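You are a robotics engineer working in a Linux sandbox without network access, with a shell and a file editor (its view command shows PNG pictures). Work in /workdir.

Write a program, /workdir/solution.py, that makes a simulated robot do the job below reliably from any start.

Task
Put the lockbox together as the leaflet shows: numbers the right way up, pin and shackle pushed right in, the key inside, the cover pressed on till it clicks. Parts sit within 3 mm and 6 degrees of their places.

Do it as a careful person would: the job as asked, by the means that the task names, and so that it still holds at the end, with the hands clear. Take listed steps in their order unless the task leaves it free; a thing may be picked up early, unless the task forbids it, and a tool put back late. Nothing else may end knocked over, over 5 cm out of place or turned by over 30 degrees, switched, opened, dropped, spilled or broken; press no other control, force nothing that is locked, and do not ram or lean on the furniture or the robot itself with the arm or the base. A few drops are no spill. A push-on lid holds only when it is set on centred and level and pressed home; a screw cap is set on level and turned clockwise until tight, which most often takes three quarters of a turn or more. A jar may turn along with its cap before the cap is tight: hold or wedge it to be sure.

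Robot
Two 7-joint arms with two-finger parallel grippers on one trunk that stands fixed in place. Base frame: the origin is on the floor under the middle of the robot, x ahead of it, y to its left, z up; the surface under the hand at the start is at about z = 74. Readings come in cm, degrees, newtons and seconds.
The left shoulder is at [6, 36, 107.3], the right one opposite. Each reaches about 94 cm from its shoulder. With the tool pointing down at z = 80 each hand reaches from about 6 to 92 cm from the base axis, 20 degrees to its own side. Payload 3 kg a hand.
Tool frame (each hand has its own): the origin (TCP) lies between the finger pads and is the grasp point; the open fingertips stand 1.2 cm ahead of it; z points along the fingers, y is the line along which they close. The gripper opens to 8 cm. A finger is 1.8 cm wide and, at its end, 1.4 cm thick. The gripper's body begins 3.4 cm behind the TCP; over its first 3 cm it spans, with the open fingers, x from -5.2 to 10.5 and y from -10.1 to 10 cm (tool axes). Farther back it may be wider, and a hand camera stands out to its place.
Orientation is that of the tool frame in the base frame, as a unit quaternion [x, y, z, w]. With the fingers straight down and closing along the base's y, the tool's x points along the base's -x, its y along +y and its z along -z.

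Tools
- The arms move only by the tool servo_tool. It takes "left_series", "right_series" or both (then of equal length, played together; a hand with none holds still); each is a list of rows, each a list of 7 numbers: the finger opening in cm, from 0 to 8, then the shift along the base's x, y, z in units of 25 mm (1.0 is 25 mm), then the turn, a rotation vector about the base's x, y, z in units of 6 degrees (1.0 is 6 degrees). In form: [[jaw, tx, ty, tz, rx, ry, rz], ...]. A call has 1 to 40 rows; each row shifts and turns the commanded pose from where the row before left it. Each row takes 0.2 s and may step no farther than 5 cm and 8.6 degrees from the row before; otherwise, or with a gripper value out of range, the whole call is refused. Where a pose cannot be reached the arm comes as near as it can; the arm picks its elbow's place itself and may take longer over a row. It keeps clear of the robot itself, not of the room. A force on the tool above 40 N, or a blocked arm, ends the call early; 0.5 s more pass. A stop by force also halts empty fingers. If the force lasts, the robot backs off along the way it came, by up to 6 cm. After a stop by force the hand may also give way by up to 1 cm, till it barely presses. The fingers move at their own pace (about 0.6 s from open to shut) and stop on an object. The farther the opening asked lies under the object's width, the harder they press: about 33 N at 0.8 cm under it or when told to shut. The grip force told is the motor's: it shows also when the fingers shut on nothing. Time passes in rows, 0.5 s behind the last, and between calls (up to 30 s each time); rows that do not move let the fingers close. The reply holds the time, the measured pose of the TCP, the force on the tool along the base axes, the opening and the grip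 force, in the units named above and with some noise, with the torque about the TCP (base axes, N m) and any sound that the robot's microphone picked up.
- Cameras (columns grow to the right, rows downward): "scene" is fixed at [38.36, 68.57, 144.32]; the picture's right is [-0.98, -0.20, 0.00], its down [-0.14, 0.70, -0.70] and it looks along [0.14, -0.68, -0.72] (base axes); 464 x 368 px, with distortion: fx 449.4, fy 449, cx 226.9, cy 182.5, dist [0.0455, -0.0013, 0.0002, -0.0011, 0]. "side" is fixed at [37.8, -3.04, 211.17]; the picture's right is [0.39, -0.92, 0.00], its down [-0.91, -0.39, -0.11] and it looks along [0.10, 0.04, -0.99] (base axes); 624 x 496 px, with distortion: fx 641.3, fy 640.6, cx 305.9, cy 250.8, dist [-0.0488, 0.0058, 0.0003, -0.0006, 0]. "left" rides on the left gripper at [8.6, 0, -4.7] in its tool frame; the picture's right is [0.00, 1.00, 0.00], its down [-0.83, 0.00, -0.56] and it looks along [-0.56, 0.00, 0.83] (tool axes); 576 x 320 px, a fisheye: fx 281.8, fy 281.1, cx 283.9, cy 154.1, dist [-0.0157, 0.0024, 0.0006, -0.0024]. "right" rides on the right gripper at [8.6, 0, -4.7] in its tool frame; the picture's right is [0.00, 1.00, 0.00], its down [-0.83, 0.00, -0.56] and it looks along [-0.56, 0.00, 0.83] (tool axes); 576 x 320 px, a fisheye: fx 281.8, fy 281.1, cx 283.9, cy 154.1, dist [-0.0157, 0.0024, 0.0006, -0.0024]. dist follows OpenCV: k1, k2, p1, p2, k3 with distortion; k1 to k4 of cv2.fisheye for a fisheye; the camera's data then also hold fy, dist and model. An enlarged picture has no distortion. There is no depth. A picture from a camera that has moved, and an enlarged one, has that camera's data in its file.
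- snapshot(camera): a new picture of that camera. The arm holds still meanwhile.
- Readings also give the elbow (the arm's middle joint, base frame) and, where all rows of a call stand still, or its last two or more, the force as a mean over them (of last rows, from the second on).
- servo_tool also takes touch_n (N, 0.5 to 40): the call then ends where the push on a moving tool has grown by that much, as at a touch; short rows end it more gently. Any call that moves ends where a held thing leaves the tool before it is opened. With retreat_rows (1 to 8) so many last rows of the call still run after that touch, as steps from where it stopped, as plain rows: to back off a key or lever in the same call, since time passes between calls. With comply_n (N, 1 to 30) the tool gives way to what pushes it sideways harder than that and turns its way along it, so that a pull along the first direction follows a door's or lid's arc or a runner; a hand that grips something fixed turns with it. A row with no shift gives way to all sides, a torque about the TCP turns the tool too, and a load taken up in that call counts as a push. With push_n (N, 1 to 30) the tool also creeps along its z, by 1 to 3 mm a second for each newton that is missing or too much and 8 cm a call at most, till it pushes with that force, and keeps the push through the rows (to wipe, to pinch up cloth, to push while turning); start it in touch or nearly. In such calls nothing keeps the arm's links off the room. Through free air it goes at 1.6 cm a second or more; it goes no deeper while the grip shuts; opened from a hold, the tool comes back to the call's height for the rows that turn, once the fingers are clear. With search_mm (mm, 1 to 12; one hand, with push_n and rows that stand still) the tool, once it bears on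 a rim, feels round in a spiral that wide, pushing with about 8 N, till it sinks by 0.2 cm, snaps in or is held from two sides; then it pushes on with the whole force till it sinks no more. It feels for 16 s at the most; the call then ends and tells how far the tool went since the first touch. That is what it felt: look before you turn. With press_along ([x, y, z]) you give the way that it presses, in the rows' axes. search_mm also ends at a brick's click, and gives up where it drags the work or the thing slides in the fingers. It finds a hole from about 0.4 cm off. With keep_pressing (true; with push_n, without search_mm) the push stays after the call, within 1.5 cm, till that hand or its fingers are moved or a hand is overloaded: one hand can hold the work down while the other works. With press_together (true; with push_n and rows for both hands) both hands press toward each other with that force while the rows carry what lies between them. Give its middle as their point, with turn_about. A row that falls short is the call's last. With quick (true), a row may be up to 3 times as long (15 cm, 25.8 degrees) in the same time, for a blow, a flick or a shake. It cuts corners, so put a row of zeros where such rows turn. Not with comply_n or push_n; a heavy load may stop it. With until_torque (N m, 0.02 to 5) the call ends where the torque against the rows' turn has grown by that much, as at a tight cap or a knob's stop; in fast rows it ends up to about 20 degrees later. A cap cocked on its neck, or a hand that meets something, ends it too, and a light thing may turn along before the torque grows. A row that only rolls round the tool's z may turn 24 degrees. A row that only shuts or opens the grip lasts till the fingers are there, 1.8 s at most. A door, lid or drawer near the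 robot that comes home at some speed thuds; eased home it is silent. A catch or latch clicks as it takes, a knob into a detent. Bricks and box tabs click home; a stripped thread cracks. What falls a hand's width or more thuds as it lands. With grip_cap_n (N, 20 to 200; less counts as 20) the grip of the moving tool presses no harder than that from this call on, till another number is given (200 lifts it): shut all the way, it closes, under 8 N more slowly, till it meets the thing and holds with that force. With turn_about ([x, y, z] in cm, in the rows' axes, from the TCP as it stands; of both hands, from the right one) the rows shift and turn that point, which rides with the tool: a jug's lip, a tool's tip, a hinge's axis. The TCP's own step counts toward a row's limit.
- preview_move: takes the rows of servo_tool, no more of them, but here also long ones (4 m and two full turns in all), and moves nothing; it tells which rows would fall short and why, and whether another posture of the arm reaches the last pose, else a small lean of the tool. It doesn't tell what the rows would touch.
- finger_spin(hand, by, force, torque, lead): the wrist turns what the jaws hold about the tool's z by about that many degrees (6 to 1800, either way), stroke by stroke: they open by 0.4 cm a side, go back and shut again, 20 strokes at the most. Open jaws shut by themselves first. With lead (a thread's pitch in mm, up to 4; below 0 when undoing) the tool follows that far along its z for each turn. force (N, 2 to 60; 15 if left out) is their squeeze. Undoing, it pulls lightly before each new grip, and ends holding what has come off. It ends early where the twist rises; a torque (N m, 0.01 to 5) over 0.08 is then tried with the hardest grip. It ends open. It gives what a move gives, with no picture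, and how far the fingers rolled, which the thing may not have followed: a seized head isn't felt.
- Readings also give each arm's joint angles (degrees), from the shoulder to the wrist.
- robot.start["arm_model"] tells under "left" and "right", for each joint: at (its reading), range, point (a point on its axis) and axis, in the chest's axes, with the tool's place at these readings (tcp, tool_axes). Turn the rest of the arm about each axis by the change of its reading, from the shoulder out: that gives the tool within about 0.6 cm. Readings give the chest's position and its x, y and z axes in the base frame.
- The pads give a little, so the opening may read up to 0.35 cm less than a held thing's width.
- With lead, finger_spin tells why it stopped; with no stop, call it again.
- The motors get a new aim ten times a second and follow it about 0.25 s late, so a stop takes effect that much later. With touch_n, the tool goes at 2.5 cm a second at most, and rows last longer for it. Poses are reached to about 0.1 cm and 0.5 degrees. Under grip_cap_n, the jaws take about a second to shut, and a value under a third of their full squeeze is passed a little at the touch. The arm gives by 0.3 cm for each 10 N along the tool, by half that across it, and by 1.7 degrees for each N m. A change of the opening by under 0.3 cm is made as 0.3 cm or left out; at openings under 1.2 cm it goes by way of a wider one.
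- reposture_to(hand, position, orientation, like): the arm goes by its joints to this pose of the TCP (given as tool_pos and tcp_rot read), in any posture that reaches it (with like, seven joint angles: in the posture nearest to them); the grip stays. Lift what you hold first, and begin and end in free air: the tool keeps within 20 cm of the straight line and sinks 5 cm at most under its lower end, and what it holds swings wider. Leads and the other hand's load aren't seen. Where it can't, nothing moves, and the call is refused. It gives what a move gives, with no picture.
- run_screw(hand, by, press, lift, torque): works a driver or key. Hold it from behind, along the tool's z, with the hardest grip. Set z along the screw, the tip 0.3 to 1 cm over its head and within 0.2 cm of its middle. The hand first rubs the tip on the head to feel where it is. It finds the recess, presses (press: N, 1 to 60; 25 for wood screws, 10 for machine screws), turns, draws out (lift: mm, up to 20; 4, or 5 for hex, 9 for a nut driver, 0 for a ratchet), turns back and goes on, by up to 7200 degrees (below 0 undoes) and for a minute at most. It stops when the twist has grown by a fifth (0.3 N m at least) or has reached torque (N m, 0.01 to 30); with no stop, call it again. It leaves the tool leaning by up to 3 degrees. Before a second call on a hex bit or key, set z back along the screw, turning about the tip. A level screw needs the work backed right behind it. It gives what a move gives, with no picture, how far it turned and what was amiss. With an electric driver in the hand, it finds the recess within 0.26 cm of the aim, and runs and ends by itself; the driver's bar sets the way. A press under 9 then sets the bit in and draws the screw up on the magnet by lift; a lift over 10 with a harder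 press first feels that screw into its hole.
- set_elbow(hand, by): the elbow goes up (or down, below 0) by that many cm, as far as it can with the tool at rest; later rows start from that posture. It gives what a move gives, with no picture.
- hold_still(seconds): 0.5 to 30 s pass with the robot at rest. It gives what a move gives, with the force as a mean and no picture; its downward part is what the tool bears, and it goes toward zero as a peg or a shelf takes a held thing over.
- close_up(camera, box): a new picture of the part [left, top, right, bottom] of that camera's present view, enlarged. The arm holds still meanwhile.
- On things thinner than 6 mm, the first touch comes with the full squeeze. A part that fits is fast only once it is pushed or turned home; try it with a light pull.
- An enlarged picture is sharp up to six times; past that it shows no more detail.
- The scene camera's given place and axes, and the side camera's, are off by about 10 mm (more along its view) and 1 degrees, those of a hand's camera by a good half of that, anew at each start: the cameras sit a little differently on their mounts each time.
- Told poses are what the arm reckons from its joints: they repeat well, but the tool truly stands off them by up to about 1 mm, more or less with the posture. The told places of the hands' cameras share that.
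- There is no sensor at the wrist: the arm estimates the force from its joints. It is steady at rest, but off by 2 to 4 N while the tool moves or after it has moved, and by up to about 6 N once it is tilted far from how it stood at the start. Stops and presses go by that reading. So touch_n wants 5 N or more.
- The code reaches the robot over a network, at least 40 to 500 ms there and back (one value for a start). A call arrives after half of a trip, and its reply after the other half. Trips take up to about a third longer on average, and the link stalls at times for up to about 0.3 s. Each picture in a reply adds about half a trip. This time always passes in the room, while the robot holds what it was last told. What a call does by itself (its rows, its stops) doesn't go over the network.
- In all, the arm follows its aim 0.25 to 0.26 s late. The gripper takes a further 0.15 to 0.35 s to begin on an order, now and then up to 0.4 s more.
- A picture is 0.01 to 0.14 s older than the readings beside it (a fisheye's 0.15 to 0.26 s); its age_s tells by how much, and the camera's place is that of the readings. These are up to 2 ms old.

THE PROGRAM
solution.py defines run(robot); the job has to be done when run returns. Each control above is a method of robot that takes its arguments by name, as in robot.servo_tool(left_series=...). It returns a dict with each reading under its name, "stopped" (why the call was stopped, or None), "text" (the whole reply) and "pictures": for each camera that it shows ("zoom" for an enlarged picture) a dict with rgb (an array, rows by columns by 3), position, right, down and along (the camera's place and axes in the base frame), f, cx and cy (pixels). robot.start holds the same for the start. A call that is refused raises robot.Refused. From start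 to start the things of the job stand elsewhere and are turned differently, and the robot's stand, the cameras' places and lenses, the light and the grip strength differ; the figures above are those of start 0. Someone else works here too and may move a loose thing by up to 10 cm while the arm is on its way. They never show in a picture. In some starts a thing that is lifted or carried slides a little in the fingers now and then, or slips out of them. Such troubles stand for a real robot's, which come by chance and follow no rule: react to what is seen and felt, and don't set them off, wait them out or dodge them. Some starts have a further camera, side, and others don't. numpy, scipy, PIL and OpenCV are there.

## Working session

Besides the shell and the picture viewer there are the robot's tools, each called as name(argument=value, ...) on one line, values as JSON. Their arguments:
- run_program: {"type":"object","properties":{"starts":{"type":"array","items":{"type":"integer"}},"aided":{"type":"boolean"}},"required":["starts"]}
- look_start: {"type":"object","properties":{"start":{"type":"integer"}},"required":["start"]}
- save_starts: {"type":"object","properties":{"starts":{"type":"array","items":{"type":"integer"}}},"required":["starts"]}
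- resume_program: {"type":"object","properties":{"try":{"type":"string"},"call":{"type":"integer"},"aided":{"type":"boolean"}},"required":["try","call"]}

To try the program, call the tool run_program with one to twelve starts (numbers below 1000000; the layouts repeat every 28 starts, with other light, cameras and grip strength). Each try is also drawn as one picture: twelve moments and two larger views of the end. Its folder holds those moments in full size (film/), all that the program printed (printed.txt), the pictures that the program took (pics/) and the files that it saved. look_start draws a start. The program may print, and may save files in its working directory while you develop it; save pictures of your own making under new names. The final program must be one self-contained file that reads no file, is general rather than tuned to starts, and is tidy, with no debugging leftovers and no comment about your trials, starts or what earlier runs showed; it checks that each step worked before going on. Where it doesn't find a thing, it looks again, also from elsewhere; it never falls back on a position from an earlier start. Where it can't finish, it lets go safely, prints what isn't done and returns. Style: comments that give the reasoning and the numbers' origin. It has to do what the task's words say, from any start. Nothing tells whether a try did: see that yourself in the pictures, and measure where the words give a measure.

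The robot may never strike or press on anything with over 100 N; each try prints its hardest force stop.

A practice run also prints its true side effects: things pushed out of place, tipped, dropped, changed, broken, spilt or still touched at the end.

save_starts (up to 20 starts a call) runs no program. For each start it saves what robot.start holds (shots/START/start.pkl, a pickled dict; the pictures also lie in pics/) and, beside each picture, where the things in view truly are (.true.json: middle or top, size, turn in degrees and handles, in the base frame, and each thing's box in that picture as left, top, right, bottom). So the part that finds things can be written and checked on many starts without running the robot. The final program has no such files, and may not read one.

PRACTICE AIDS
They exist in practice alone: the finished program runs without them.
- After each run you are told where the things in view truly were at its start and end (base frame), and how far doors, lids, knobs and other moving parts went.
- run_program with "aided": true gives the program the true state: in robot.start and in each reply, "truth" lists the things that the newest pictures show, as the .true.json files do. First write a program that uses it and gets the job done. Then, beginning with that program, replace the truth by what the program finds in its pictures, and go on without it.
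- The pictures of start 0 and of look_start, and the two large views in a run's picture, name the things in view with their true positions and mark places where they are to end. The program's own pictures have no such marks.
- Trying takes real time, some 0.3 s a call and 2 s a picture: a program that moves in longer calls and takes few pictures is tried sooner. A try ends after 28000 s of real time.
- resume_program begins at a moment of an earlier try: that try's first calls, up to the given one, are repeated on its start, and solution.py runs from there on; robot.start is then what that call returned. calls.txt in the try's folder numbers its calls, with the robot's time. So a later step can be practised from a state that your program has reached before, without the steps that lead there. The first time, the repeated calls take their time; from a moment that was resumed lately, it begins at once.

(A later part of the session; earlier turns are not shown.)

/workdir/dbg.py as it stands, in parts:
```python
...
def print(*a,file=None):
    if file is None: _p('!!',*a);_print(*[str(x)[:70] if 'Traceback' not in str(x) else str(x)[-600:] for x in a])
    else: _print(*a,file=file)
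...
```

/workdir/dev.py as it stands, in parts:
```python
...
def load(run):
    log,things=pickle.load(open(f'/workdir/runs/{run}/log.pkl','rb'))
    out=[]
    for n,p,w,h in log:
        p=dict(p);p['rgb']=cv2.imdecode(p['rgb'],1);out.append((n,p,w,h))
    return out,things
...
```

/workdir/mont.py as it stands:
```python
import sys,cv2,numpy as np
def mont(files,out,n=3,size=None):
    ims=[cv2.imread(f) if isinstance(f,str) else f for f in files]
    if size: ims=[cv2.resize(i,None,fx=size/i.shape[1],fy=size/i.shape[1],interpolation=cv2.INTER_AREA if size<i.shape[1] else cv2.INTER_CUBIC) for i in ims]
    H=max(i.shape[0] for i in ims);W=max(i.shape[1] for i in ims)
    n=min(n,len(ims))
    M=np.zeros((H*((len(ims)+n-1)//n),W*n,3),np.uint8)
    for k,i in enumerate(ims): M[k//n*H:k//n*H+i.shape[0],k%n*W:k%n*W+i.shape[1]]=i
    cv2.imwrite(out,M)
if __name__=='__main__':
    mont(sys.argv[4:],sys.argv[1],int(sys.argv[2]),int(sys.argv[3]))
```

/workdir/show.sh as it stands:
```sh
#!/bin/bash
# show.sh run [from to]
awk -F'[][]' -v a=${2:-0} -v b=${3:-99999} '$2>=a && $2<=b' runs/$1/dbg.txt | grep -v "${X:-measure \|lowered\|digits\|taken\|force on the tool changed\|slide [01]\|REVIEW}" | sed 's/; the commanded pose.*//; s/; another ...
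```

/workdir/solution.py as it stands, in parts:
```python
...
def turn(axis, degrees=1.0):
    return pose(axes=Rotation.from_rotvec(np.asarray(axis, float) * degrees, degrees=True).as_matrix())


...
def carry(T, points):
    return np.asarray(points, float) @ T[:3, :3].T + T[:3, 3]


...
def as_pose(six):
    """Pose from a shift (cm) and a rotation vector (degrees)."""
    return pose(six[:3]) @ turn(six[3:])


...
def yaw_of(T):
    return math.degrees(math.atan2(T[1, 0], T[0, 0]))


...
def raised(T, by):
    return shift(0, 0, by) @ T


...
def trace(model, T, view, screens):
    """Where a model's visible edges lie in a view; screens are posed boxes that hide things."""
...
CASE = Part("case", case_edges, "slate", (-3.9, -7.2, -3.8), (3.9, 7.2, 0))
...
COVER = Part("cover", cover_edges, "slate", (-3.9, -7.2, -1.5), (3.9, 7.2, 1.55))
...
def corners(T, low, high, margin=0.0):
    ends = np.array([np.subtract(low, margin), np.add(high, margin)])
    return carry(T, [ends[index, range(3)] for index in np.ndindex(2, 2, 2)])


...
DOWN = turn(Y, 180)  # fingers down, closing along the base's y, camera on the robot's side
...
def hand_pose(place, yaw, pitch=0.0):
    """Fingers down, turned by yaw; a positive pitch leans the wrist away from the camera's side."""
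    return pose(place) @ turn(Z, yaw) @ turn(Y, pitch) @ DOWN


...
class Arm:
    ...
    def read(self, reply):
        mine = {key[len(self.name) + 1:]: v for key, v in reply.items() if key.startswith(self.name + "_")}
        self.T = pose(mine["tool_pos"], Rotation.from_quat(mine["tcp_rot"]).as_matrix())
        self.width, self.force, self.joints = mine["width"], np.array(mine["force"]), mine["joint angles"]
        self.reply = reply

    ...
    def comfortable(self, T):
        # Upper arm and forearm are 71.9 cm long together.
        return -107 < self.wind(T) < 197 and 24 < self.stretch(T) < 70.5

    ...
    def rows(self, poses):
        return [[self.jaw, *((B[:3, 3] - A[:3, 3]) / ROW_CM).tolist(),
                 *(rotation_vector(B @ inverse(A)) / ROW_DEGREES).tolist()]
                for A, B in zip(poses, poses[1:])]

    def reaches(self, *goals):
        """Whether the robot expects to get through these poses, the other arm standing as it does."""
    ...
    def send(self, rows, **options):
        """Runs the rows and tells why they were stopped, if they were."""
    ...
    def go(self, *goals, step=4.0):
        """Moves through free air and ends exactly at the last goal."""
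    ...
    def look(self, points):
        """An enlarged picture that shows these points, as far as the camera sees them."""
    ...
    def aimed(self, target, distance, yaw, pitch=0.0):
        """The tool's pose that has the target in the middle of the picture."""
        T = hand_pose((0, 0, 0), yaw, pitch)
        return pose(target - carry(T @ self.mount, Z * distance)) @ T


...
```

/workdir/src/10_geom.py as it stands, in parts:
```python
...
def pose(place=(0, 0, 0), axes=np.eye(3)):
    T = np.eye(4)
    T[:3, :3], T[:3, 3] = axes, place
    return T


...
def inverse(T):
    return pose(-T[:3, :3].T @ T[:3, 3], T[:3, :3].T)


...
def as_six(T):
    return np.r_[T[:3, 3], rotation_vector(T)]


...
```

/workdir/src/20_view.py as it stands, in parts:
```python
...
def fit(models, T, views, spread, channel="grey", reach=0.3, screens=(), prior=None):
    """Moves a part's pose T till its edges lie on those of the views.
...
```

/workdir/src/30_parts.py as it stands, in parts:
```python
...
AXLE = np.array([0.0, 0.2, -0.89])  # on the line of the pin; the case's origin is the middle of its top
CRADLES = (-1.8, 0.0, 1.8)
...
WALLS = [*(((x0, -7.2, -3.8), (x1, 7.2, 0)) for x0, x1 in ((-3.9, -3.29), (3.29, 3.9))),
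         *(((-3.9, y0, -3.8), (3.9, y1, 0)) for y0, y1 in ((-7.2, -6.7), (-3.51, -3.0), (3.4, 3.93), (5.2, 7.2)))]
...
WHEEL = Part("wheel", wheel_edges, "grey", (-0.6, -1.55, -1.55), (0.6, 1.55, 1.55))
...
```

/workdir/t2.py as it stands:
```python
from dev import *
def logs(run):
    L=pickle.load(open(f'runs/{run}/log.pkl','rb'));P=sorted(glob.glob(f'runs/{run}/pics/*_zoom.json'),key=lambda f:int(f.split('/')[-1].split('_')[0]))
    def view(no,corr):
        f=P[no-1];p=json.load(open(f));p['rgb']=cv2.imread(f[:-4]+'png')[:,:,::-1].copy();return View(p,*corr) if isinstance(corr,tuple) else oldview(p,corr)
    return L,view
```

```bash
cd /workdir; ls runs | tail -12; ls runs/034_start2 | head -80; ./show.sh 034_start2 | tail -120
```

```text
030_start13
030_start2
031_start13
031_start27
032_start13
032_start27
033_start0
033_start1
033_start3
033_start5
034_start2
034_start5
calls.txt
dbg.txt
film
film.png
joints.pkl
log.pkl
map064.png
map451.png
n073_case.jpg
n076_case.jpg
n091_wheel.jpg
n095_wheel.jpg
n099_wheel.jpg
n108_held.jpg
n109_case.jpg
n122_case.jpg
n123_review.jpg
n128_wheel.jpg
n131_wheel.jpg
n135_wheel.jpg
n147_held.jpg
n148_case.jpg
n159_case.jpg
n160_review.jpg
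n165_wheel.jpg
n169_wheel.jpg
n186_wheel.jpg
n190_wheel.jpg
n202_held.jpg
n203_case.jpg
n214_case.jpg
n215_review.jpg
n224_pin.jpg
n226_pin.jpg
n236_held.jpg
n237_case.jpg
n244_slide.jpg
n246_slide.jpg
n248_slide.jpg
n250_slide.jpg
n256_case.jpg
n257_review.jpg
n260_shackle.jpg
n264_shackle.jpg
n275_held.jpg
n276_case.jpg
n285_slide.jpg
n287_slide.jpg
n289_slide.jpg
n298_case.jpg
n299_review.jpg
n308_key.jpg
n312_key.jpg
n324_held.jpg
n325_case.jpg
n336_case.jpg
n337_key.jpg
n337_review.jpg
n342_cover.jpg
n346_cover.jpg
n357_held.jpg
n358_case.jpg
n370_held.jpg
n371_case.jpg
n383_held.jpg
n384_case.jpg
n441_cover.jpg
n441_review.jpg
n446_review.jpg
n451_review.jpg
n460_cover.jpg
n462_cover.jpg
n475_held.jpg
n476_case.jpg
n486_held.jpg
n487_case.jpg
n497_held.jpg
n498_case.jpg
n510_held.jpg
n511_case.jpg
[10] 10s cal left 1.00 [-0.25  0.2  -0.55 -0.02  0.11 -0.44]
[20] 18s cal right 1.00 [ 0.   -0.15 -0.39  0.22 -0.38 -0.24]
[62] 66s    stop stopped in row 28 (right hand): the force on the tool passed its limit at 40 N (the readin []
[64] 75s table 73.960 [ 0.  -1.  -0.4]
[64] 75s SURVEY case(64.5 7.1 -59) cover(63.5 20.8 78) key(50.5 16.5 66) pin(54.8 -29.0 93) shackle(70.8 -12.3 -99) wheel(41.7 -15.0 -2) wheel(51.1 9.
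[64] 75s PLAN wheel 1 : case at [64.5  7.1] -59, left arm, cost 1.8 (grip 0 lean 0) -> [36. -8.] -59
[86] 120s PLAN wheel 1 : wheel at [37.3  3.5] 29, left arm, cost 0.2 (grip 0 lean 0) 
[91] 126s PLAN wheel 1 : wheel at [37.1  3.4] -150, left arm, cost 0.2 (grip 0 lean 0) 
[108] 153s   held wheel 0.69 [ 0.07 -0.01 -0.04  0.   -0.15 -0.24]
[123] 172s   review wheel 1 True 
[123] 172s PLAN wheel 2 : wheel at [ 41.7 -15. ] -2, left arm, cost 0.2 (grip 0 lean 0) 
[128] 179s PLAN wheel 2 : wheel at [ 41.7 -15. ] 178, left arm, cost 0.2 (grip 0 lean 0) 
[147] 207s   held wheel 0.70 [ 0.07 -0.   -0.04  0.   -0.64  0.03]
[160] 224s   review wheel 2 True 
[160] 224s PLAN wheel 3 : wheel at [51.1  9.7] 22, left arm, cost 1.4 (grip 1 lean 0) -> [46.  6.] -52
[165] 230s PLAN wheel 3 : wheel at [50.9  9.7] -156, left arm, cost 1.4 (grip 1 lean 0) -> [46.  6.] 128
[181] 256s PLAN wheel 3 : wheel at [46.  6.] 128, left arm, cost 0.1 (grip 0 lean 0) 
[202] 285s   held wheel 0.72 [ 0.06 -0.01 -0.02  0.   -0.19 -0.07]
[215] 301s   review wheel 3 True 
[215] 301s PLAN pin : pin at [ 54.8 -29. ] 93, right arm, cost 0.3 (grip 0 lean 0) 
[220] 310s   unwound left [-9.3, -48.9, -11.1, 164.6, -9.1, 64.1, -12.8]
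[236] 334s   held pin 0.96 [ 0.02 -0.01 -0.05 -0.    1.37  0.4 ]
[250] 355s   slide_home True [-0.06 -0.04  0.02  0.06 -0.43 -0.31] [ 3.2 -4.2  1.3]
[257] 364s   review pin True [-0.05  0.    0.15  0.    2.77 -0.  ]
[257] 364s PLAN shackle : shackle at [ 70.8 -12.3] -99, right arm, cost 0.4 (grip 0 lean 0) 
[275] 390s   held shackle 0.81 [ 0.02 -0.01 -0.   -0.02 -0.42  0.5 ]
[289] 408s   slide_home True [-0.04  0.05  0.1   0.06  0.22  0.13] [ 4.1  1.7 -1.5]
[299] 422s   review shackle True [-0.    0.24 -0.15 -5.62  0.    0.  ]
[299] 422s PLAN key : key at [50.5 16.5] 66, left arm, cost 0.1 (grip 0 lean 0) 
[324] 458s   held key 0.91 [ 0.07  0.   -0.11 -0.16 -0.38  0.03]
[337] 473s   review key True 
[337] 473s PLAN cover : cover at [63.5 20.8] 78, left arm, cost 0.2 (grip 0 lean 5) 
[357] 505s   held cover 1.00 [ 0.02 -0.    0.58  0.3   0.26 -0.08]
[362] 513s   press_on False [-0.01 -0.01  0.57] [ 0.4 -0.2 -2.6]
[370] 522s   held cover 1.00 [ 0.    0.01 -0.02 -0.57  0.23  0.08]
[375] 530s   press_on False [ 0.03 -0.    0.6 ] [ 1.1 -1.2 -2.5]
[383] 539s   held cover 0.99 [-0.01 -0.01  0.01  0.18  0.02 -0.01]
[388] 547s   press_on False [-0.09 -0.06  0.61] [-0.5 -0.3  0.4]
[393] 551s    stop stopped in row 8 (left hand): the held thing left the tool
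[393] 554s !! the left hand has lost what it held; looking again
[441] 612s   review cover False 
[446] 617s   review cover False 
[451] 626s   review cover False 
[451] 626s SURVEY case(36.0 -7.7 -59) cover(39.5 -15.0 -52)
[451] 626s PLAN cover : cover at [ 39.5 -15. ] -52, left arm, cost 0.4 (grip 0 lean 25) 
[475] 661s   held cover 1.00 [ 0.05  0.01  0.03 -0.02 -0.24  0.1 ]
[480] 669s   press_on False [ 0.05 -0.04  0.53] [-0.9  0.1 -2. ]
[486] 676s   held cover 0.99 [-0.   -0.    0.    0.23  0.01 -0.  ]
[491] 684s   press_on False [-0.01 -0.03  0.63] [ 0.1 -0.2  0.6]
[497] 690s   held cover 0.99 [-0.    0.01 -0.01 -0.03  0.06 -0.04]
[502] 698s   press_on False [0.02 0.01 0.57] [-1.   0.1 -1.2]
[510] 707s   held cover 0.99 [ 0.   -0.    0.   -0.02  0.   -0.02]
[515] 717s   press_on True [-0.05 -0.02  0.06] [-0.7 -0.6 -5.9]
[524] 737s   unwound left [-9.5, -48.8, -10.9, 164.6, -9.0, 64.0, -12.8]
[529] 744s   review cover False 
[534] 749s   review cover True [ 0.07  0.    0.02 -0.09  0.75  0.12]
[537] 756s !! the lockbox is together
[537] 756s real 416s pics 94
```

```bash
cd /workdir; sed -n 55,70p runs/034_start2/calls.txt | cut -c1-400; grep -h "limit at 40" runs/03*/dbg.txt | cut -c1-200; ls runs/034_start2/ | tail -30; cat runs/034_start2/printed.txt | head -20; sed -n 355,366p runs/034_start2/calls.txt | cut -c1-300
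```

```text
55 58.3 s servo_tool
56 59.4 s servo_tool
57 59.6 s close_up
58 60.3 s preview_move
59 64.0 s servo_tool
60 65.1 s servo_tool
61 66.2 s servo_tool
62 72.4 s servo_tool
63 73.7 s servo_tool
64 74.7 s servo_tool
65 84.8 s preview_move
66 87.9 s servo_tool
67 89.0 s servo_tool
68 90.1 s servo_tool
69 90.2 s preview_move
70 94.3 s servo_tool
[62] 66s    stop stopped in row 28 (right hand): the force on the tool passed its limit at 40 N (the readin []
n337_key.jpg
n337_review.jpg
n342_cover.jpg
n346_cover.jpg
n357_held.jpg
n358_case.jpg
n370_held.jpg
n371_case.jpg
n383_held.jpg
n384_case.jpg
n441_cover.jpg
n441_review.jpg
n446_review.jpg
n451_review.jpg
n460_cover.jpg
n462_cover.jpg
n475_held.jpg
n476_case.jpg
n486_held.jpg
n487_case.jpg
n497_held.jpg
n498_case.jpg
n510_held.jpg
n511_case.jpg
n529_cover.jpg
n529_review.jpg
n534_review.jpg
pics
printed.txt
solution.py
the left hand has lost what it held; looking again
the lockbox is together
355 504.1 s servo_tool
356 505.2 s servo_tool
357 505.4 s close_up
358 505.8 s close_up
359 508.0 s servo_tool
360 509.1 s servo_tool
361 510.2 s servo_tool
362 513.3 s servo_tool
363 515.2 s servo_tool
364 516.3 s servo_tool
365 517.4 s servo_tool
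366 517.6 s preview_move
```

```bash
cd /workdir; python3 mont.py v/m.png 3 520 runs/034_start2/n357_held.jpg runs/034_start2/n358_case.jpg runs/034_start2/n475_held.jpg runs/034_start2/n476_case.jpg runs/034_start2/n529_review.jpg runs/034_start2/n534_review.jpg; grep -h "press_on" runs/0*/dbg.txt | cut -c1-100; grep -l "press_on" runs/0*/dbg.txt
```

```text
[362] 513s   press_on False [-0.01 -0.01  0.57] [ 0.4 -0.2 -2.6]
[375] 530s   press_on False [ 0.03 -0.    0.6 ] [ 1.1 -1.2 -2.5]
[388] 547s   press_on False [-0.09 -0.06  0.61] [-0.5 -0.3  0.4]
[480] 669s   press_on False [ 0.05 -0.04  0.53] [-0.9  0.1 -2. ]
[491] 684s   press_on False [-0.01 -0.03  0.63] [ 0.1 -0.2  0.6]
[502] 698s   press_on False [0.02 0.01 0.57] [-1.   0.1 -1.2]
[515] 717s   press_on True [-0.05 -0.02  0.06] [-0.7 -0.6 -5.9]
runs/034_start2/dbg.txt
```

View /workdir/v/m.png

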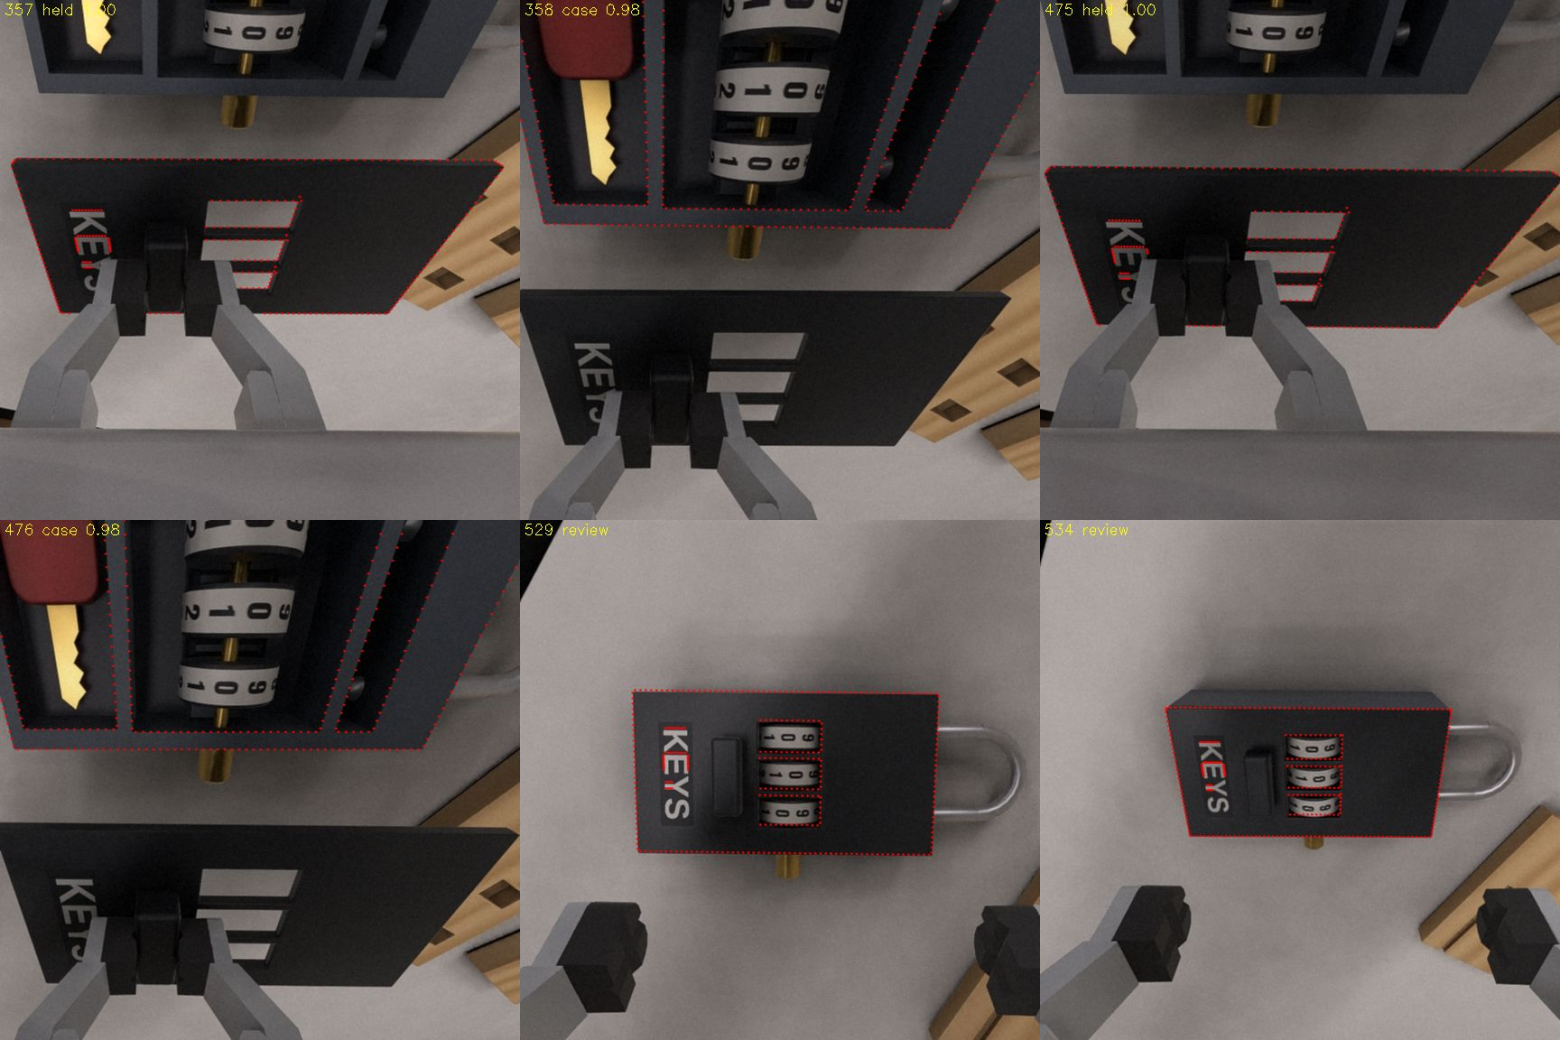

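```bash
cd /workdir; grep -h "cover\|snap" runs/03[0-3]*/dbg.txt | grep -v "SURVEY\|PLAN" | cut -c1-130 | head -60; grep -h "table 7" runs/03*/dbg.txt
```

```text
[597] 860s   measure cover 0.94 [ 0.02 -0.03 -0.19 -0.49  1.22  0.52]
[599] 863s   measure cover 0.93 [ 0.02  0.   -0.02 -0.28 -0.82 -0.25]
[746] 1088s   measure cover 0.99 [-0.07  0.01 -0.09 -0.73 -1.35 -0.13]
[750] 1093s   measure cover 0.91 [ 0.02  0.02  0.02 -0.16  0.54  0.25]
[832] 1210s !! not done: wheel 2, wheel 3, pin, shackle, key, cover
[401] 609s   measure cover 1.00 [ 0.05 -0.01 -0.18 -0.46 -1.03 -0.14]
[405] 616s   measure cover 0.98 [-0.04 -0.03  0.    0.02 -0.24  0.  ]
[504] 773s   measure cover 1.00 [-0.01 -0.   -0.07 -0.18 -1.21 -0.07]
[508] 779s   measure cover 0.93 [-0.02  0.01  0.05  0.14 -0.24  0.1 ]
[609] 939s   measure cover 0.95 [ 0.02  0.01 -0.22 -0.02 -1.96 -0.1 ]
[613] 945s   measure cover 0.98 [-0.02  0.    0.02 -0.15  0.6   0.25]
[706] 1098s   measure cover 0.93 [-0.06  0.   -0.02  0.16 -1.68  0.06]
[709] 1102s   measure cover 0.94 [ 0.03  0.01  0.02 -0.24  0.54  0.01]
[809] 1260s   measure cover 1.00 [ 0.05 -0.01 -0.1   1.29 -0.89  0.08]
[813] 1266s   measure cover 0.95 [-0.03 -0.01  0.06 -0.09 -0.43 -0.03]
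[905] 1414s   measure cover 0.94 [-0.06 -0.07 -0.36 -0.89 -3.06 -0.12]
[909] 1420s   measure cover 0.95 [ 0.02  0.05  0.05 -0.23  0.45  0.26]
[1008] 1575s   measure cover 1.00 [ 0.05 -0.01 -0.15  0.41 -1.02  0.04]
[1012] 1581s   measure cover 0.94 [-0.07  0.    0.01  0.13 -0.21 -0.03]
[1109] 1735s   measure cover 0.93 [-0.08  0.04 -0.1   0.42 -1.73  0.1 ]
[1113] 1741s   measure cover 0.94 [ 0.02 -0.01 -0.   -0.15  0.32  0.06]
[1215] 1903s   measure cover 1.00 [ 0.06 -0.04 -0.31 -0.4  -1.29  0.02]
[1219] 1909s   measure cover 0.95 [-0.05  0.01  0.05  0.08 -0.25 -0.08]
[1277] 2002s !! not done: shackle, key, cover
[503] 764s   measure cover 0.58 [-0.33 -0.07  0.05  3.6  -4.14  1.59]
[507] 770s   measure cover 0.87 [ 0.24  0.06 -0.09 -2.26  3.25 -1.44]
[606] 927s   measure cover 0.92 [ 0.03  0.11  0.03 -0.47  1.31  0.06]
[610] 933s   measure cover 0.92 [-0.05  0.06  0.07 -0.42 -0.26 -0.17]
[703] 1076s   measure cover 0.93 [ 0.06  0.11 -0.15 -0.81 -2.99 -0.18]
[707] 1082s   measure cover 0.92 [-0.08  0.07  0.07 -0.61 -0.34 -0.19]
[805] 1235s   measure cover 0.93 [-0.02  0.09 -0.03 -0.64 -1.93 -0.1 ]
[809] 1241s   measure cover 0.93 [-0.03  0.1   0.04 -0.25 -0.25 -0.13]
[910] 1391s   measure cover 0.92 [ 0.06  0.15 -0.   -0.44  0.54  0.2 ]
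[914] 1397s   measure cover 0.92 [-0.04  0.05  0.06 -0.5  -0.35 -0.31]
[1021] 1552s   measure cover 0.93 [ 0.07  0.15  0.03 -0.56 -0.71  0.08]
[1025] 1557s   measure cover 0.93 [-0.05  0.05  0.06 -0.45 -0.3  -0.11]
[1054] 1596s !! not done: shackle, key, cover
[424] 596s   measure cover 0.95 [ 0.07 -0.36  0.01 -0.51  4.17 -0.04]
[427] 600s   measure cover 0.91 [-0.05  0.    0.05  0.06 -0.15 -0.05]
[532] 750s   measure cover 0.93 [ 0.02  0.09 -0.04 -0.47  0.54  0.39]
[536] 755s   measure cover 0.93 [-0.02 -0.01  0.02 -0.43 -0.11 -0.32]
[638] 896s   measure cover 0.93 [ 0.02  0.03 -0.07 -0.95 -2.18 -0.03]
[642] 902s   measure cover 0.93 [-0.02  0.03  0.04 -0.31 -0.14 -0.19]
[745] 1046s   measure cover 0.90 [-0.04  0.13  0.06 -0.47 -0.4   0.1 ]
[749] 1051s   measure cover 0.92 [ 0.03 -0.02  0.02 -0.23  0.09  0.03]
[848] 1189s   measure cover 0.92 [ 0.    0.11 -0.06 -0.49 -1.38  0.1 ]
[852] 1194s   measure cover 0.93 [ 0.01 -0.01  0.04 -0.49 -0.38 -0.2 ]
[956] 1337s   measure cover 0.92 [ 0.06  0.08 -0.04 -0.45 -0.45  0.26]
[958] 1340s   measure cover 0.93 [-0.01  0.02  0.04 -0.4  -0.24 -0.15]
[1060] 1483s   measure cover 0.90 [-0.13  0.08  0.09 -0.97 -0.59 -0.09]
[1064] 1488s   measure cover 0.91 [ 0.01  0.03  0.06  0.02  0.12 -0.02]
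[1168] 1632s   measure cover 0.92 [ 0.08  0.1   0.01 -0.31  0.14  0.15]
[1170] 1635s   measure cover 0.93 [-0.03  0.04  0.04 -0.42 -0.33 -0.12]
[1268] 1771s   measure cover 0.92 [-0.03  0.05 -0.06 -0.66 -2.   -0.18]
[1272] 1776s   measure cover 0.92 [-0.04  0.06  0.07 -0.41 -0.15 -0.12]
[1332] 1862s !! not done: shackle, key, cover
[66] 72s table 73.990 [-0.3  0.2  0.1]
[62] 77s table 73.970 [ 0.1 -0.4 -2.4]
[59] 73s table 73.990 [-0.3  1.3 -0.1]
[65] 69s table 73.960 [-0.3 -0.5  0.9]
[64] 75s table 73.960 [ 0.  -1.  -0.4]
[61] 64s table 73.980 [-0.2  0.3  1.2]
```

```bash
cd /workdir; cat > w1.py <<'E'
from t2 import *
import sys
L,view=logs(sys.argv[1])
ims=[]
for e in L:
    if e['kind']=='measure' and e['part']=='case' and e['call']>int(sys.argv[2]) and e['score']>.6:
        v=view(e['no'],e['corr']);C=e['out'];r=[];items=[]
        scr=list(e['screens'])+[(C,*w) for w in WALLS]+[(C,(-3.3,-1.25,-3),(3.3,1.6,-0.3))]
        for x in CRADLES:
            T=C@pose(AXLE+x*X)
            f=fit(WHEEL.edges,T,[v],(.3,.1,.05,.01,1,3),'grey',.2,scr);f=fit(WHEEL.edges,f.T,[v],(.3,.1,.05,.01,1,3),'grey',.08,scr,prior=T)
            r.append('%s %.2f'%(as_six(inverse(T)@f.T)[[0,1,2,5]].round(2),f.score));items.append((WHEEL.edges,f.T))
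        print(e['call'],*r)
E
python3 w1.py 034_start2 200; ls v | head -100
```

```text
203 [ 0.02  0.    0.   -0.01] 0.69 [-0.07 -0.    0.01 -0.09] 0.67 [-0.04 -0.    0.    0.43] 0.37
214 [0.03 0.   0.01 0.03] 0.68 [-0.05 -0.01  0.01 -0.1 ] 0.68 [-0.05 -0.02  0.01 -0.21] 0.67
237 [0.06 0.   0.01 0.03] 0.67 [-0.    0.    0.01  0.02] 0.63 [0. 0. 0. 0.] 0.00
256 [0.04 0.   0.01 0.05] 0.74 [-0.03 -0.01  0.   -0.06] 0.73 [-0.04 -0.    0.   -0.1 ] 0.71
276 [ 0.04  0.   -0.   -0.09] 0.86 [-0.02 -0.    0.    0.04] 0.67 [-0.04  0.01 -0.   -0.23] 0.96
298 [ 0.04 -0.    0.01  0.07] 0.72 [-0.03 -0.    0.   -0.02] 0.74 [-0.04 -0.01  0.   -0.12] 0.71
325 [ 0.02 -0.02  0.01  0.21] 0.67 [-0.01 -0.02  0.   -0.92] 0.57 [-0.02 -0.01  0.   -0.74] 0.48
336 [ 0.04 -0.    0.01  0.04] 0.72 [-0.03  0.01  0.01  0.15] 0.71 [-0.04 -0.    0.01 -0.04] 0.71
358 [ 0.05 -0.   -0.   -0.05] 0.96 [-0.03 -0.01 -0.   -0.03] 0.68 [-0.05 -0.02  0.01  0.09] 0.82
371 [ 0.03 -0.   -0.    0.  ] 0.96 [-0.02 -0.01 -0.   -0.  ] 0.68 [-0.05 -0.02  0.01  0.1 ] 0.81
384 [ 0.03 -0.   -0.   -0.02] 0.96 [-0.03 -0.02 -0.    0.02] 0.70 [-0.04 -0.02  0.01  0.1 ] 0.81
476 [-0.01 -0.01 -0.    0.12] 0.96 [-0.05 -0.01 -0.01 -0.02] 0.70 [-0.   -0.01  0.01  0.04] 0.86
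487 [-0.01 -0.   -0.   -0.04] 0.96 [-0.05 -0.02 -0.    0.01] 0.67 [-0.   -0.02  0.01  0.08] 0.79
498 [-0.01 -0.01 -0.   -0.07] 0.96 [-0.05 -0.02 -0.    0.03] 0.68 [-0.   -0.02  0.01  0.15] 0.82
511 [-0.01  0.   -0.    0.03] 0.96 [-0.05 -0.01 -0.   -0.01] 0.68 [-0.   -0.02  0.01  0.1 ] 0.79
L13.pkl
a.png
b.png
band.pkl
c.png
cal.pkl
cal9.pkl
casecal.pkl
fing.pkl
m.png
m_left.png
m_right.png
m_scene.png
m_side.png
map_009_start0.png
map_009_start1.png
map_010_start10.png
map_010_start11.png
map_010_start12.png
map_010_start13.png
map_010_start2.png
map_010_start3.png
map_010_start4.png
map_010_start5.png
map_010_start6.png
map_010_start7.png
map_010_start8.png
map_010_start9.png
o1.txt
o2.txt
src_033
wheels.pkl
x13.pkl
```

```bash
cd /workdir; grep -l -i cover exp*.py; cat exp_g.py | head -70; ls runs; grep -l snap runs/*/printed.txt
```

```text
exp.py
exp_f.py
np.set_printoptions(suppress=True,precision=3,linewidth=220)
def run(robot):
    for h in('left','right'):
        a=Arm(robot,h);print(h,'start offset',a.offset);a.offset=np.zeros(3);a.read(robot.start)
        def show(tag):
            r=robot.close_up(camera=h,box=[200,100,300,200]);v=View(r['pictures']['zoom']);a.send(a.rows([a.T]*2));r=a.reply
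            print(tag,'base',(v.tool-a.T)[:3,3],'tool',as_six(inverse(a.T)@v.tool),r[h+'_tool_pos'])
        show('start')
        for p,y in(((45,20,100),0),((45,20,85),0),((45,20,85),-90),((45,20,85),-180),((65,0,90),-180)):
            try: a.go(hand_pose((p[0],p[1]*a.side,p[2]),y*a.side))
            except Trouble as e: print(e)
            show(str((p,y)))
        a.go(raised(a.T,10));a.go(a.standby)
003_start0
004_start0
005_start13
006_start9
008_start1
009_start0
009_start1
010_start10
010_start11
010_start12
010_start13
010_start2
010_start3
010_start4
010_start5
010_start6
010_start7
010_start8
010_start9
011_start13
012_start13
013_start13
014_start13
015_start13
016_start13
017_start13
018_start13
019_start13
020_start13
021_start13
022_start13
023_start13
024_start13
025_start13
026_start13
027_start13
028_start13
029_start13
030_start13
030_start2
031_start13
031_start27
032_start13
032_start27
033_start0
033_start1
033_start3
033_start5
034_start2
034_start5
runs/027_start13/printed.txt
```

```bash
cd /workdir; cat exp_f.py; cat runs/027_start13/printed.txt | cut -c1-200 | head -50
```

```text
def run(robot):
    L,R,st=resume(robot,'026_start13',13);C=st['C'];a=R
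    K=pose((49.9,.3,74.5))@turn(Z,-60)
    a.set_jaw(4.5);H=C@KEY.home
    G=[g for g in(shift(-1.56,0,1.15)@turn(Z,y)@DOWN for y in(0,180)) if a.comfortable(K@g) and a.comfortable(H@g)][0]
    a.go(raised(K@G,8));f=see(a,KEY,K,FLAT);K=f.T;print('key',f.score,as_six(K))
    a.go(raised(K@G,2));a.go(K@G,step=.7);a.set_jaw(1.5);rep('grip',a);a.go(raised(K@G,8),step=2);a.go(raised(H@G,7),step=2.5)
    G2=held(a,KEY,G,(.3,.1,.2,1,5,2),grid((.4,.05),(.1,.05),0,0,0,(1,.5)),margin=1.5)
    f=see(a,CASE,C,FLAT);print('case',f.score,as_six(inverse(C)@f.T));C=f.T;H=C@KEY.home
    a.go(raised(H@G2,2.5));s=a.move(raised(H@G2,1.2),step=.2,touch_n=5);print(as_six(inverse(H)@a.T@inverse(G2)),s and s[:20]);a.set_jaw(3);a.go(raised(H@G,9),step=1.5)
    f=see(a,KEY,H,FLAT);print('key',f.score,as_six(inverse(H)@f.T));truths(a,C,('case','key'))
    a.go(hand_pose((32,-46,104),0))
    a=L;a.set_jaw(4)
    V=pose((53,20,76.4))@turn(Z,-108);G=shift(0,-2.67,1.75)@DOWN
    vs=[]
    for y in(0,):
        a.go(raised(V@G,12));vs.append(a.look(corners(V,COVER.low,COVER.high,1.5)))
    s=search(COVER.edges,V,vs,grid((.6,.3),(.6,.3),(.6,.3),(24,3),(24,3),(6,3)),'slate',blur=.3)
    s=search(COVER.edges,s.T,vs,grid((.3,.15),(.45,.15),(.3,.15),(3,1.5),(3,1.5),(2,1)),'slate',blur=.12)
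    f=fit(COVER.edges,s.T,vs,(1,1,1,9,9,9),'slate',reach=.25);print('cover',f.score,as_six(inverse(V)@f.T));V=f.T;note('cover',vs[0],[(COVER.edges,V)])
    a.go(V@shift(0,0,3)@G);a.move(V@G,step=.5,touch_n=6);a.set_jaw(0);rep('grip',a);a.go(V@shift(0,0,3)@G,step=1);a.go(raised(V@G,10),step=2)
    a.go(raised(C@G,10),step=2.5)
    G2=held(a,COVER,G,(.3,.1,.3,3,5,2),grid((.3,.1),(.1,.05),(.2,.1),(2,1),(2,1),(1,.5)),margin=.5)
    v=a.look(corners(C,CASE.low,CASE.high,1));sc=[(a.T@inverse(G2),COVER.low,(3.9,7.2,.35))]
    s=search(CASE.edges,C,[v],grid((.5,.1),(.5,.1),0,0,0,(3,1.5)),'slate',blur=.1,screens=sc).T
    f=fit(CASE.edges,s,[v],FLAT,'slate',reach=.15,screens=sc);print('case',f.score,as_six(inverse(C)@f.T));C=f.T;note('case',v,[(CASE.edges,C)])
    a.go(raised(C@G2,2),step=1.5);truths(a,C,('case','cover'));note('above',a.look(corners(C,CASE.low,CASE.high,1)))
    pickle.dump(dict(st,C=C,G2=G2),open('state.pkl','wb'))
    print('aim',as_six(inverse(C)@a.T)[:3])
    creep(a,C,-Z,14,.2)
    truths(a,C,('case','cover'));note('on',a.look(corners(C,CASE.low,CASE.high,1)))
key 0.5681818181818182 [ 49.76   0.37  74.5    0.    -0.   -60.18]
grip F [ 2.7 -0.3 -0.7] w 2.48 grip 27.7 stop None []
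in hand 0.86 [-0.02  0.   -0.33 -0.12  1.89 -0.25]
case 0.9004524886877828 [-0.19  0.19  0.05  0.01 -0.05  0.04]
[ 0.01  0.03  1.23  0.03 -0.08 -0.21] None
key 0.4318181818181818 [-0.17  0.22 -0.    0.    0.   -0.01]
lockbox case [ 0.06  0.01 -1.85] -0.1335615987163692 0
door key [-0.09 -4.94 -1.25] -0.1335615987163692 0
cover 0.9556962025316456 [ 0.02 -0.12 -0.   -0.57  0.2   0.02]
grip F [ 1.4  1.9 -0.2] w 1.26 grip 27.9 stop None []
in hand 0.79 [-0.06  0.02  0.02  0.35 -0.07  0.14]
case 0.9645390070921985 [ 0.13 -0.14  0.04  0.   -0.02 -0.06]
lockbox case [-0.07  0.15 -1.89] -0.07463616615146407 0
lockbox cover [0.08 0.15 2.11] -0.07463616615146407 0
aim [ 0.16 -2.63  3.77]
[ 0.13 -2.63  3.59] [-1.13  0.14 -0.9 ] []
[ 0.12 -2.64  3.34] [-0.49  1.2   1.7 ] []
[ 0.14 -2.66  3.16] [-2.47 -1.62  2.5 ] []
[ 0.12 -2.65  2.95] [-1.55  0.28  0.7 ] []
[ 0.08 -2.67  2.76] [-0.42  0.99  0.8 ] []
[ 0.08 -2.67  2.57] [-1.7  -0.28 -0.1 ] []
[ 0.1  -2.7   2.35] [-1.48  0.07  1.6 ] []
[ 0.12 -2.7   2.16] [-1.7  -0.42  0.7 ] []
[ 0.07 -2.67  1.95] [-2.12  0.43  1.  ] []
[ 0.08 -2.65  1.9 ] [-2.33 -1.48  4.9 ] []
[ 0.06 -2.61  1.89] [-1.68 -0.85  8.3 ] []
[ 0.05 -2.58  1.87] [-2.17 -3.6  13.8 ] []
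[ 0.05 -2.62  1.76] [-5.35 -4.38 18.11] ['heard: snap']
[ 0.05 -2.62  1.76] [-4.78 -4.38 23.71] []
lockbox case [ 0.    0.08 -1.89] -0.07463616615146407 0
lockbox cover [0.01 0.08 0.11] -0.07463616615146407 0
```

```bash
cd /workdir; python3 - <<'E'
import glob,json
for r in ['003_start0','004_start0','005_start13','006_start9','008_start1','027_start13']:
    print(r,[f.split('/')[-1] for f in sorted(glob.glob(f'runs/{r}/pics/*.png'))][:60])
E
```

```text
003_start0 ['000_left.png', '000_right.png', '000_scene.png', '000_side.png', '002_zoom.png', '003_zoom.png', '004_zoom.png', '005_zoom.png', '006_zoom.png', '007_left.png']
004_start0 ['000_left.png', '000_right.png', '000_scene.png', '000_side.png', '003_zoom.png', '004_zoom.png', '005_zoom.png', '006_zoom.png', '007_zoom.png', '008_zoom.png', '009_zoom.png', '010_zoom.png', '011_zoom.png', '014_zoom.png', '016_zoom.png', '018_zoom.png', '021_zoom.png', '023_zoom.png', '026_zoom.png', '028_zoom.png', '031_zoom.png', '035_zoom.png', '037_zoom.png']
005_start13 ['000_left.png', '000_right.png', '000_scene.png', '000_side.png', '004_zoom.png', '005_zoom.png', '007_zoom.png', '008_zoom.png', '010_zoom.png', '011_zoom.png', '014_zoom.png', '015_zoom.png', '017_zoom.png', '018_zoom.png', '021_zoom.png', '022_zoom.png', '024_zoom.png', '025_zoom.png', '028_zoom.png', '029_zoom.png', '031_zoom.png', '032_zoom.png', '035_zoom.png', '036_zoom.png', '041_zoom.png', '044_zoom.png', '046_zoom.png', '049_zoom.png', '057_zoom.png', '061_zoom.png', '063_zoom.png', '065_zoom.png']
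006_start9 ['000_left.png', '000_right.png', '000_scene.png', '000_side.png', '006_zoom.png', '007_zoom.png', '010_zoom.png', '011_zoom.png', '015_zoom.png', '016_zoom.png', '020_zoom.png', '021_zoom.png', '025_zoom.png', '026_zoom.png', '029_zoom.png', '030_zoom.png', '034_zoom.png', '036_zoom.png', '038_zoom.png', '041_zoom.png', '043_zoom.png', '046_zoom.png', '048_zoom.png', '050_zoom.png', '053_zoom.png', '055_zoom.png', '059_zoom.png', '062_zoom.png', '064_zoom.png', '066_zoom.png', '069_zoom.png', '071_zoom.png', '074_zoom.png', '076_zoom.png', '079_zoom.png', '081_zoom.png', '088_zoom.png', '090_zoom.png', '093_zoom.png', '095_zoom.png']
008_start1 ['000_left.png', '000_right.png', '000_scene.png', '000_side.png', '004_zoom.png', '005_zoom.png', '006_zoom.png', '007_zoom.png', '008_zoom.png']
027_start13 ['335_zoom.png', '341_zoom.png', '354_zoom.png', '355_zoom.png', '363_zoom.png', '364_right.png', '372_zoom.png', '386_zoom.png', '387_zoom.png', '391_left.png', '392_zoom.png', '408_left.png', '409_zoom.png']
```

```bash
cd /workdir; cat xlib.py | head -40; python3 - <<'E'
from t2 import *
L,view=logs('034_start2')
for e in L:
    if e['call'] in (357,358): print(e['kind'],e['call'],as_six(e['out']),as_six(e['corr'][0]),as_six(e['corr'][1]))
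E
```

```text
import pickle
LOG=[]
def note(name,view,items=()):
    LOG.append((name,view))
    im=view.rgb[:,:,::-1].copy()
    for k,(m,T) in enumerate(items):
        for q in trace(m,T,view,()).pixels:
            if abs(q).max()<5000: cv2.circle(im,tuple(np.round(q*16).astype(int)),10,[(0,0,255),(0,255,0),(255,255,0)][k%3],-1,cv2.LINE_AA,4)
    cv2.imwrite('n%02d_%s.jpg'%(len(LOG),name),im)
def rep(tag,a):
    r=a.reply;t=r['text']
    snd=[l for l in t.split('\n') if 'sound' in l.lower() or 'click' in l.lower()]
    print(tag,'F',a.force,'w',a.width,'grip',r[a.name+'_finger_force'],'stop',r['stopped'],snd)
def see(a,part,T,spread,margin=1.2,coarse=True,name=None):
    v=a.look(corners(T,part.low,part.high,margin))
    if coarse: T=search(part.edges,T,[v],grid((.5,.1),(.5,.1),0,0,0,(3,1.5)),part.channel,blur=.1).T
    f=fit(part.edges,T,[v],spread,part.channel,reach=.25);f=fit(part.edges,f.T,[v],spread,part.channel,reach=.08,prior=T)
    note(name or part.name,v,[(part.edges,f.T)]);return f
FLAT=(1,1,.05,.1,.1,5)
def resume(robot,run,start):
    np.set_printoptions(suppress=True,precision=2,linewidth=200)
    st=pickle.load(open('/workdir/runs/%s/state.pkl'%run,'rb'))
    robot.start=pickle.load(open('/workdir/shots/%d/start.pkl'%start,'rb'))
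    L,R=Arm(robot,'left'),Arm(robot,'right');r=robot.hold_still(seconds=.5)
    for a,k in((L,'L'),(R,'R')): a.read(r);a.jaw=a.width;a.correction=st[k]
    return L,R,st
def push(a,way,n,d,tag='push',**o):
    for k in range(n):
        s=a.send([[a.jaw,*(way*d/2.5).tolist(),0,0,0]]+[[a.jaw,0,0,0,0,0,0]]*2,**o);rep('%s %s'%(tag,a.T[:3,3]),a)
        if s: break
def held(a,part,G,spread,moves,margin=.8):
    T=a.T@inverse(G);v=a.look(corners(T,part.low,part.high,margin));T=v.tool@inverse(G)
    s=search(part.edges,T,[v],moves,part.channel,blur=.05).T
    f=fit(part.edges,s,[v],spread,part.channel,reach=.15,prior=T);f=fit(part.edges,f.T,[v],spread,part.channel,reach=.05,prior=T)
    note('held',v,[(part.edges,f.T)]);print('in hand',round(f.score,2),as_six(inverse(T)@f.T));return inverse(f.T)@a.T
def creep(a,C,way,n,d,**o):
    for k in range(n):
        r=a.robot.servo_tool(**{a.name+'_series':[[a.jaw,*(way*d/2.5).tolist(),0,0,0]]+[[a.jaw]+[0]*6]*3},**o);a.read(r)
        print(as_six(inverse(C)@a.T)[:3],a.force@C[:3,:3],r['text'].split('chest axes')[-1].split('\n',1)[1:])
held 357 [ 40.148 -15.438  80.437  -0.264   0.514 -58.585] [  37.9    -16.85    82.76   -88.122 -156.822    0.18 ] [  8.686  -0.217  -5.332 -26.787 -26.852  86.609]
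measure 358 [ 35.581  -7.923  77.774  -0.008   0.    -58.824] [  37.9    -16.85    82.76   -88.122 -156.822    0.18 ] [  8.686  -0.217  -5.332 -26.787 -26.852  86.609]
```

```bash
cd /workdir; cat > xr.py <<'E'

import pickle
np.set_printoptions(suppress=True,precision=2,linewidth=200)
def revive(robot,run,start):
    L=pickle.load(open('/workdir/runs/%s/log.pkl'%run,'rb'));now=robot.start
    robot.start=pickle.load(open('/workdir/shots/%d/start.pkl'%start,'rb'))
    arms=[Arm(robot,'left'),Arm(robot,'right')];r=robot.hold_still(seconds=.5)
    for l in open('/workdir/runs/%s/dbg.txt'%run):
        if ' cal ' in l:
            a=arms[l.split()[3]=='right'];a.mount=a.told_mount@as_pose(np.array(l.split('[')[2].split(']')[0].split(),float))
    for a in arms: a.read(r);a.jaw=a.width
    return arms,L
def save(name,view,items=()):
    im=view.rgb[:,:,::-1].copy()
    for k,(m,T) in enumerate(items):
        for q in trace(m,T,view,()).pixels:
            if abs(q).max()<5000: cv2.circle(im,tuple(np.round(q*16).astype(int)),10,[(0,0,255),(0,255,0),(255,255,0)][k%3],-1,cv2.LINE_AA,4)
    cv2.imwrite('x_%s.png'%name,im);pickle.dump(view,open('x_%s.pkl'%name,'wb')) if 0 else None
def truths(a,C,names):
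    for t in a.reply.get('truth',[]):
        if any(n in t['name'] for n in names): print('  truth',t['name'],carry(inverse(C),t['centre']),round(t['yaw']-yaw_of(C),2))
E
cat > exp.py <<'E'
def run(robot):
    (a,b),L=revive(robot,'034_start2',2);a.jaw=0
    H=[e for e in L if e['call']==357][0];G=inverse(H['out'])@H['corr'][0];C=[e for e in L if e['call']==358][0]['out']
    print('G',as_six(G))
    a.go(raised(C@G,3.3),step=1.5)
    def creep(off):
        T=C@pose(off)@G;a.go(raised(T,1.8),step=.6);print('off',off)
        for h in np.r_[np.arange(1.6,.9,-.2),np.arange(.9,.15,-.1)]:
            a.send(a.rows([a.T if 0 else creep.T,raised(T,h),raised(T,h),raised(T,h)])) if 0 else None
            a.send(a.rows([a.T,raised(T,h),raised(T,h),raised(T,h)]))
            print('   %.1f'%h,(inverse(C)@a.T@inverse(G))[:3,3],a.force@C[:3,:3],'snap' if a.clicked else '')
            if a.force[2]>7: break
        v=a.look(corners(C,CASE.low,CASE.high,1));a.send(a.rows([a.T]*2))
        a.go(raised(T,3.3),step=.6)
    creep((0,0,0))
    robot.snapshot(camera='left');a.read(robot.hold_still(seconds=.5));truths(a,C,['case','cover','shackle','pin'])
    # underside
    P=hand_pose((45,5,97),0)@turn(X,0);a.go(raised(a.T,14));
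    for k,T in enumerate([pose((45,0,100))@turn(X,-55)@turn(Z,-90)@DOWN]):
        print(a.reaches(T));a.go(T,step=2)
        V=a.T@inverse(G)
        for j,(yaw,p) in enumerate(((90,-35),)):
            B=b.aimed(V[:3,3],22,yaw,p)
            for yaw in (90,-90):
              for p in (-50,-35):
                B=b.aimed(V[:3,3],20,yaw,p);print(yaw,p,B[:3,3],b.comfortable(B),b.reaches(B))
                if B[1,3]<-8 and b.reaches(B):
                    b.go(B);save('under%d%d'%(yaw,p),b.look(corners(V,COVER.low,COVER.high,1)),[(COVER.edges,V)])
E
cat src/[0-7]*.py xr.py exp.py > solution.py
```

```text
(no output)
```

resume_program(try="034_start2", call=358, aided=true)

```text
start 2: the program ran to its end; ended at 554 s after 43 calls; force stops 1, the hardest at 40 N; side effects: lockbox cover is still touched; picture: runs/035_start2/film.png
truly, at the start (base frame, cm): lockbox case middle [64.4, 7.2, 75.9], turned -59.0 degrees; number wheel middle [37.1, 3.4, 75.5], turned -150.0 degrees; number wheel middle [50.9, 9.8, 75.5], turned -157.0 degrees; number wheel middle [41.7, -15.0, 75.5], turned 178.0 degrees; axle pin middle [54.8, -28.9, 74.5], turned 93.0 degrees; steel shackle middle [70.5, -12.2, 76.2], turned -99.0 degrees; door key middle [50.3, 16.5, 74.5], turned 67.0 degrees; lockbox cover middle [63.4, 20.9, 75.2], turned 79.0 degrees; cover rest block middle [62.0, 34.0, 75.2], turned -90.0 degrees; wheel holder middle [56.0, -10.0, 74.8], turned -90.0 degrees; shackle block middle [69.2, -12.0, 74.9], turned -99.0 degrees; leaflet middle [88.7, 14.2, 87.3], turned -93.0 degrees
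truly, at the end (base frame, cm): lockbox case middle [35.7, -7.9, 75.9], turned -59.0 degrees; number wheel middle [34.9, -6.3, 76.9], turned -59.0 degrees; number wheel middle [36.8, -9.3, 76.8], turned -59.0 degrees; number wheel middle [35.8, -7.8, 76.8], turned -59.0 degrees; axle pin middle [36.3, -8.5, 76.9], turned -59.0 degrees; steel shackle middle [42.9, -3.5, 76.0], turned -59.0 degrees; door key middle [31.3, -10.5, 76.5], turned -58.0 degrees; lockbox cover middle [47.6, -1.8, 98.7], turned -91.0 degrees; wheel holder middle [56.0, -10.0, 74.8], turned -90.0 degrees; shackle block middle [69.2, -12.0, 74.9], turned -99.0 degrees
G [  0.02  -2.67   2.3    0.13 179.74   0.48]
off (0, 0, 0)
   1.6 [-0.05  0.09  1.62] [-0.33 -0.74 -2.6 ] 
   1.4 [-0.   -0.03  1.44] [-0.21 -1.51 -1.6 ] 
   1.2 [ 0.03 -0.03  1.2 ] [-0.67  0.05 -1.6 ] 
   1.0 [-0.05  0.1   0.96] [-0.09 -0.53 -1.7 ] 
   0.9 [ 0.03 -0.05  0.92] [ 0.27  0.07 -2.8 ] 
   0.8 [-0.02  0.04  0.82] [ 0.08 -0.63 -2.5 ] 
   0.7 [ 0.   -0.06  0.7 ] [ 0.32 -1.01 -2.8 ] 
   0.6 [-0.01  0.07  0.61] [ 0.15 -0.33 -2.8 ] 
   0.5 [ 0.03 -0.02  0.48] [ 0.9   1.68 -2.1 ] 
   0.4 [ 0.03 -0.    0.41] [ 0.28  1.82 -2.  ] 
   0.3 [0.02 0.02 0.3 ] [ 0.11  0.75 -1.7 ] 
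   0.2 [-0.01  0.02  0.25] [ 0.35  1.54 -1.5 ] 
  truth lockbox case [ 0.04  0.11 -1.87] -0.18
  truth axle pin [ 0.87  0.32 -0.87] -0.18
  truth steel shackle [ 0.    8.55 -1.77] -0.18
  truth lockbox cover [-0.01  0.03  3.33] -0.18
  truth shackle block [20.89 26.65 -2.87] -40.18
True
90 -50 [ 47.54 -12.16 104.44] True True
90 -35 [ 47.54 -10.33 106.91] True True
-90 -50 [ 47.74   8.42 104.44] False False
-90 -35 [ 47.74   6.59 106.91] False False
```

```bash
cd /workdir; ls runs/035_start2 runs/035_start2/pics | head -40; python3 mont.py v/m.png 2 780 runs/035_start2/x_under*.png
```

```text
runs/035_start2:
calls.txt
film
film.png
pics
printed.txt
solution.py
x_under90-35.png
x_under90-50.png

runs/035_start2/pics:
403_zoom.json
403_zoom.png
423_zoom.json
423_zoom.png
427_left.json
427_left.png
440_zoom.json
440_zoom.png
446_zoom.json
446_zoom.png
```

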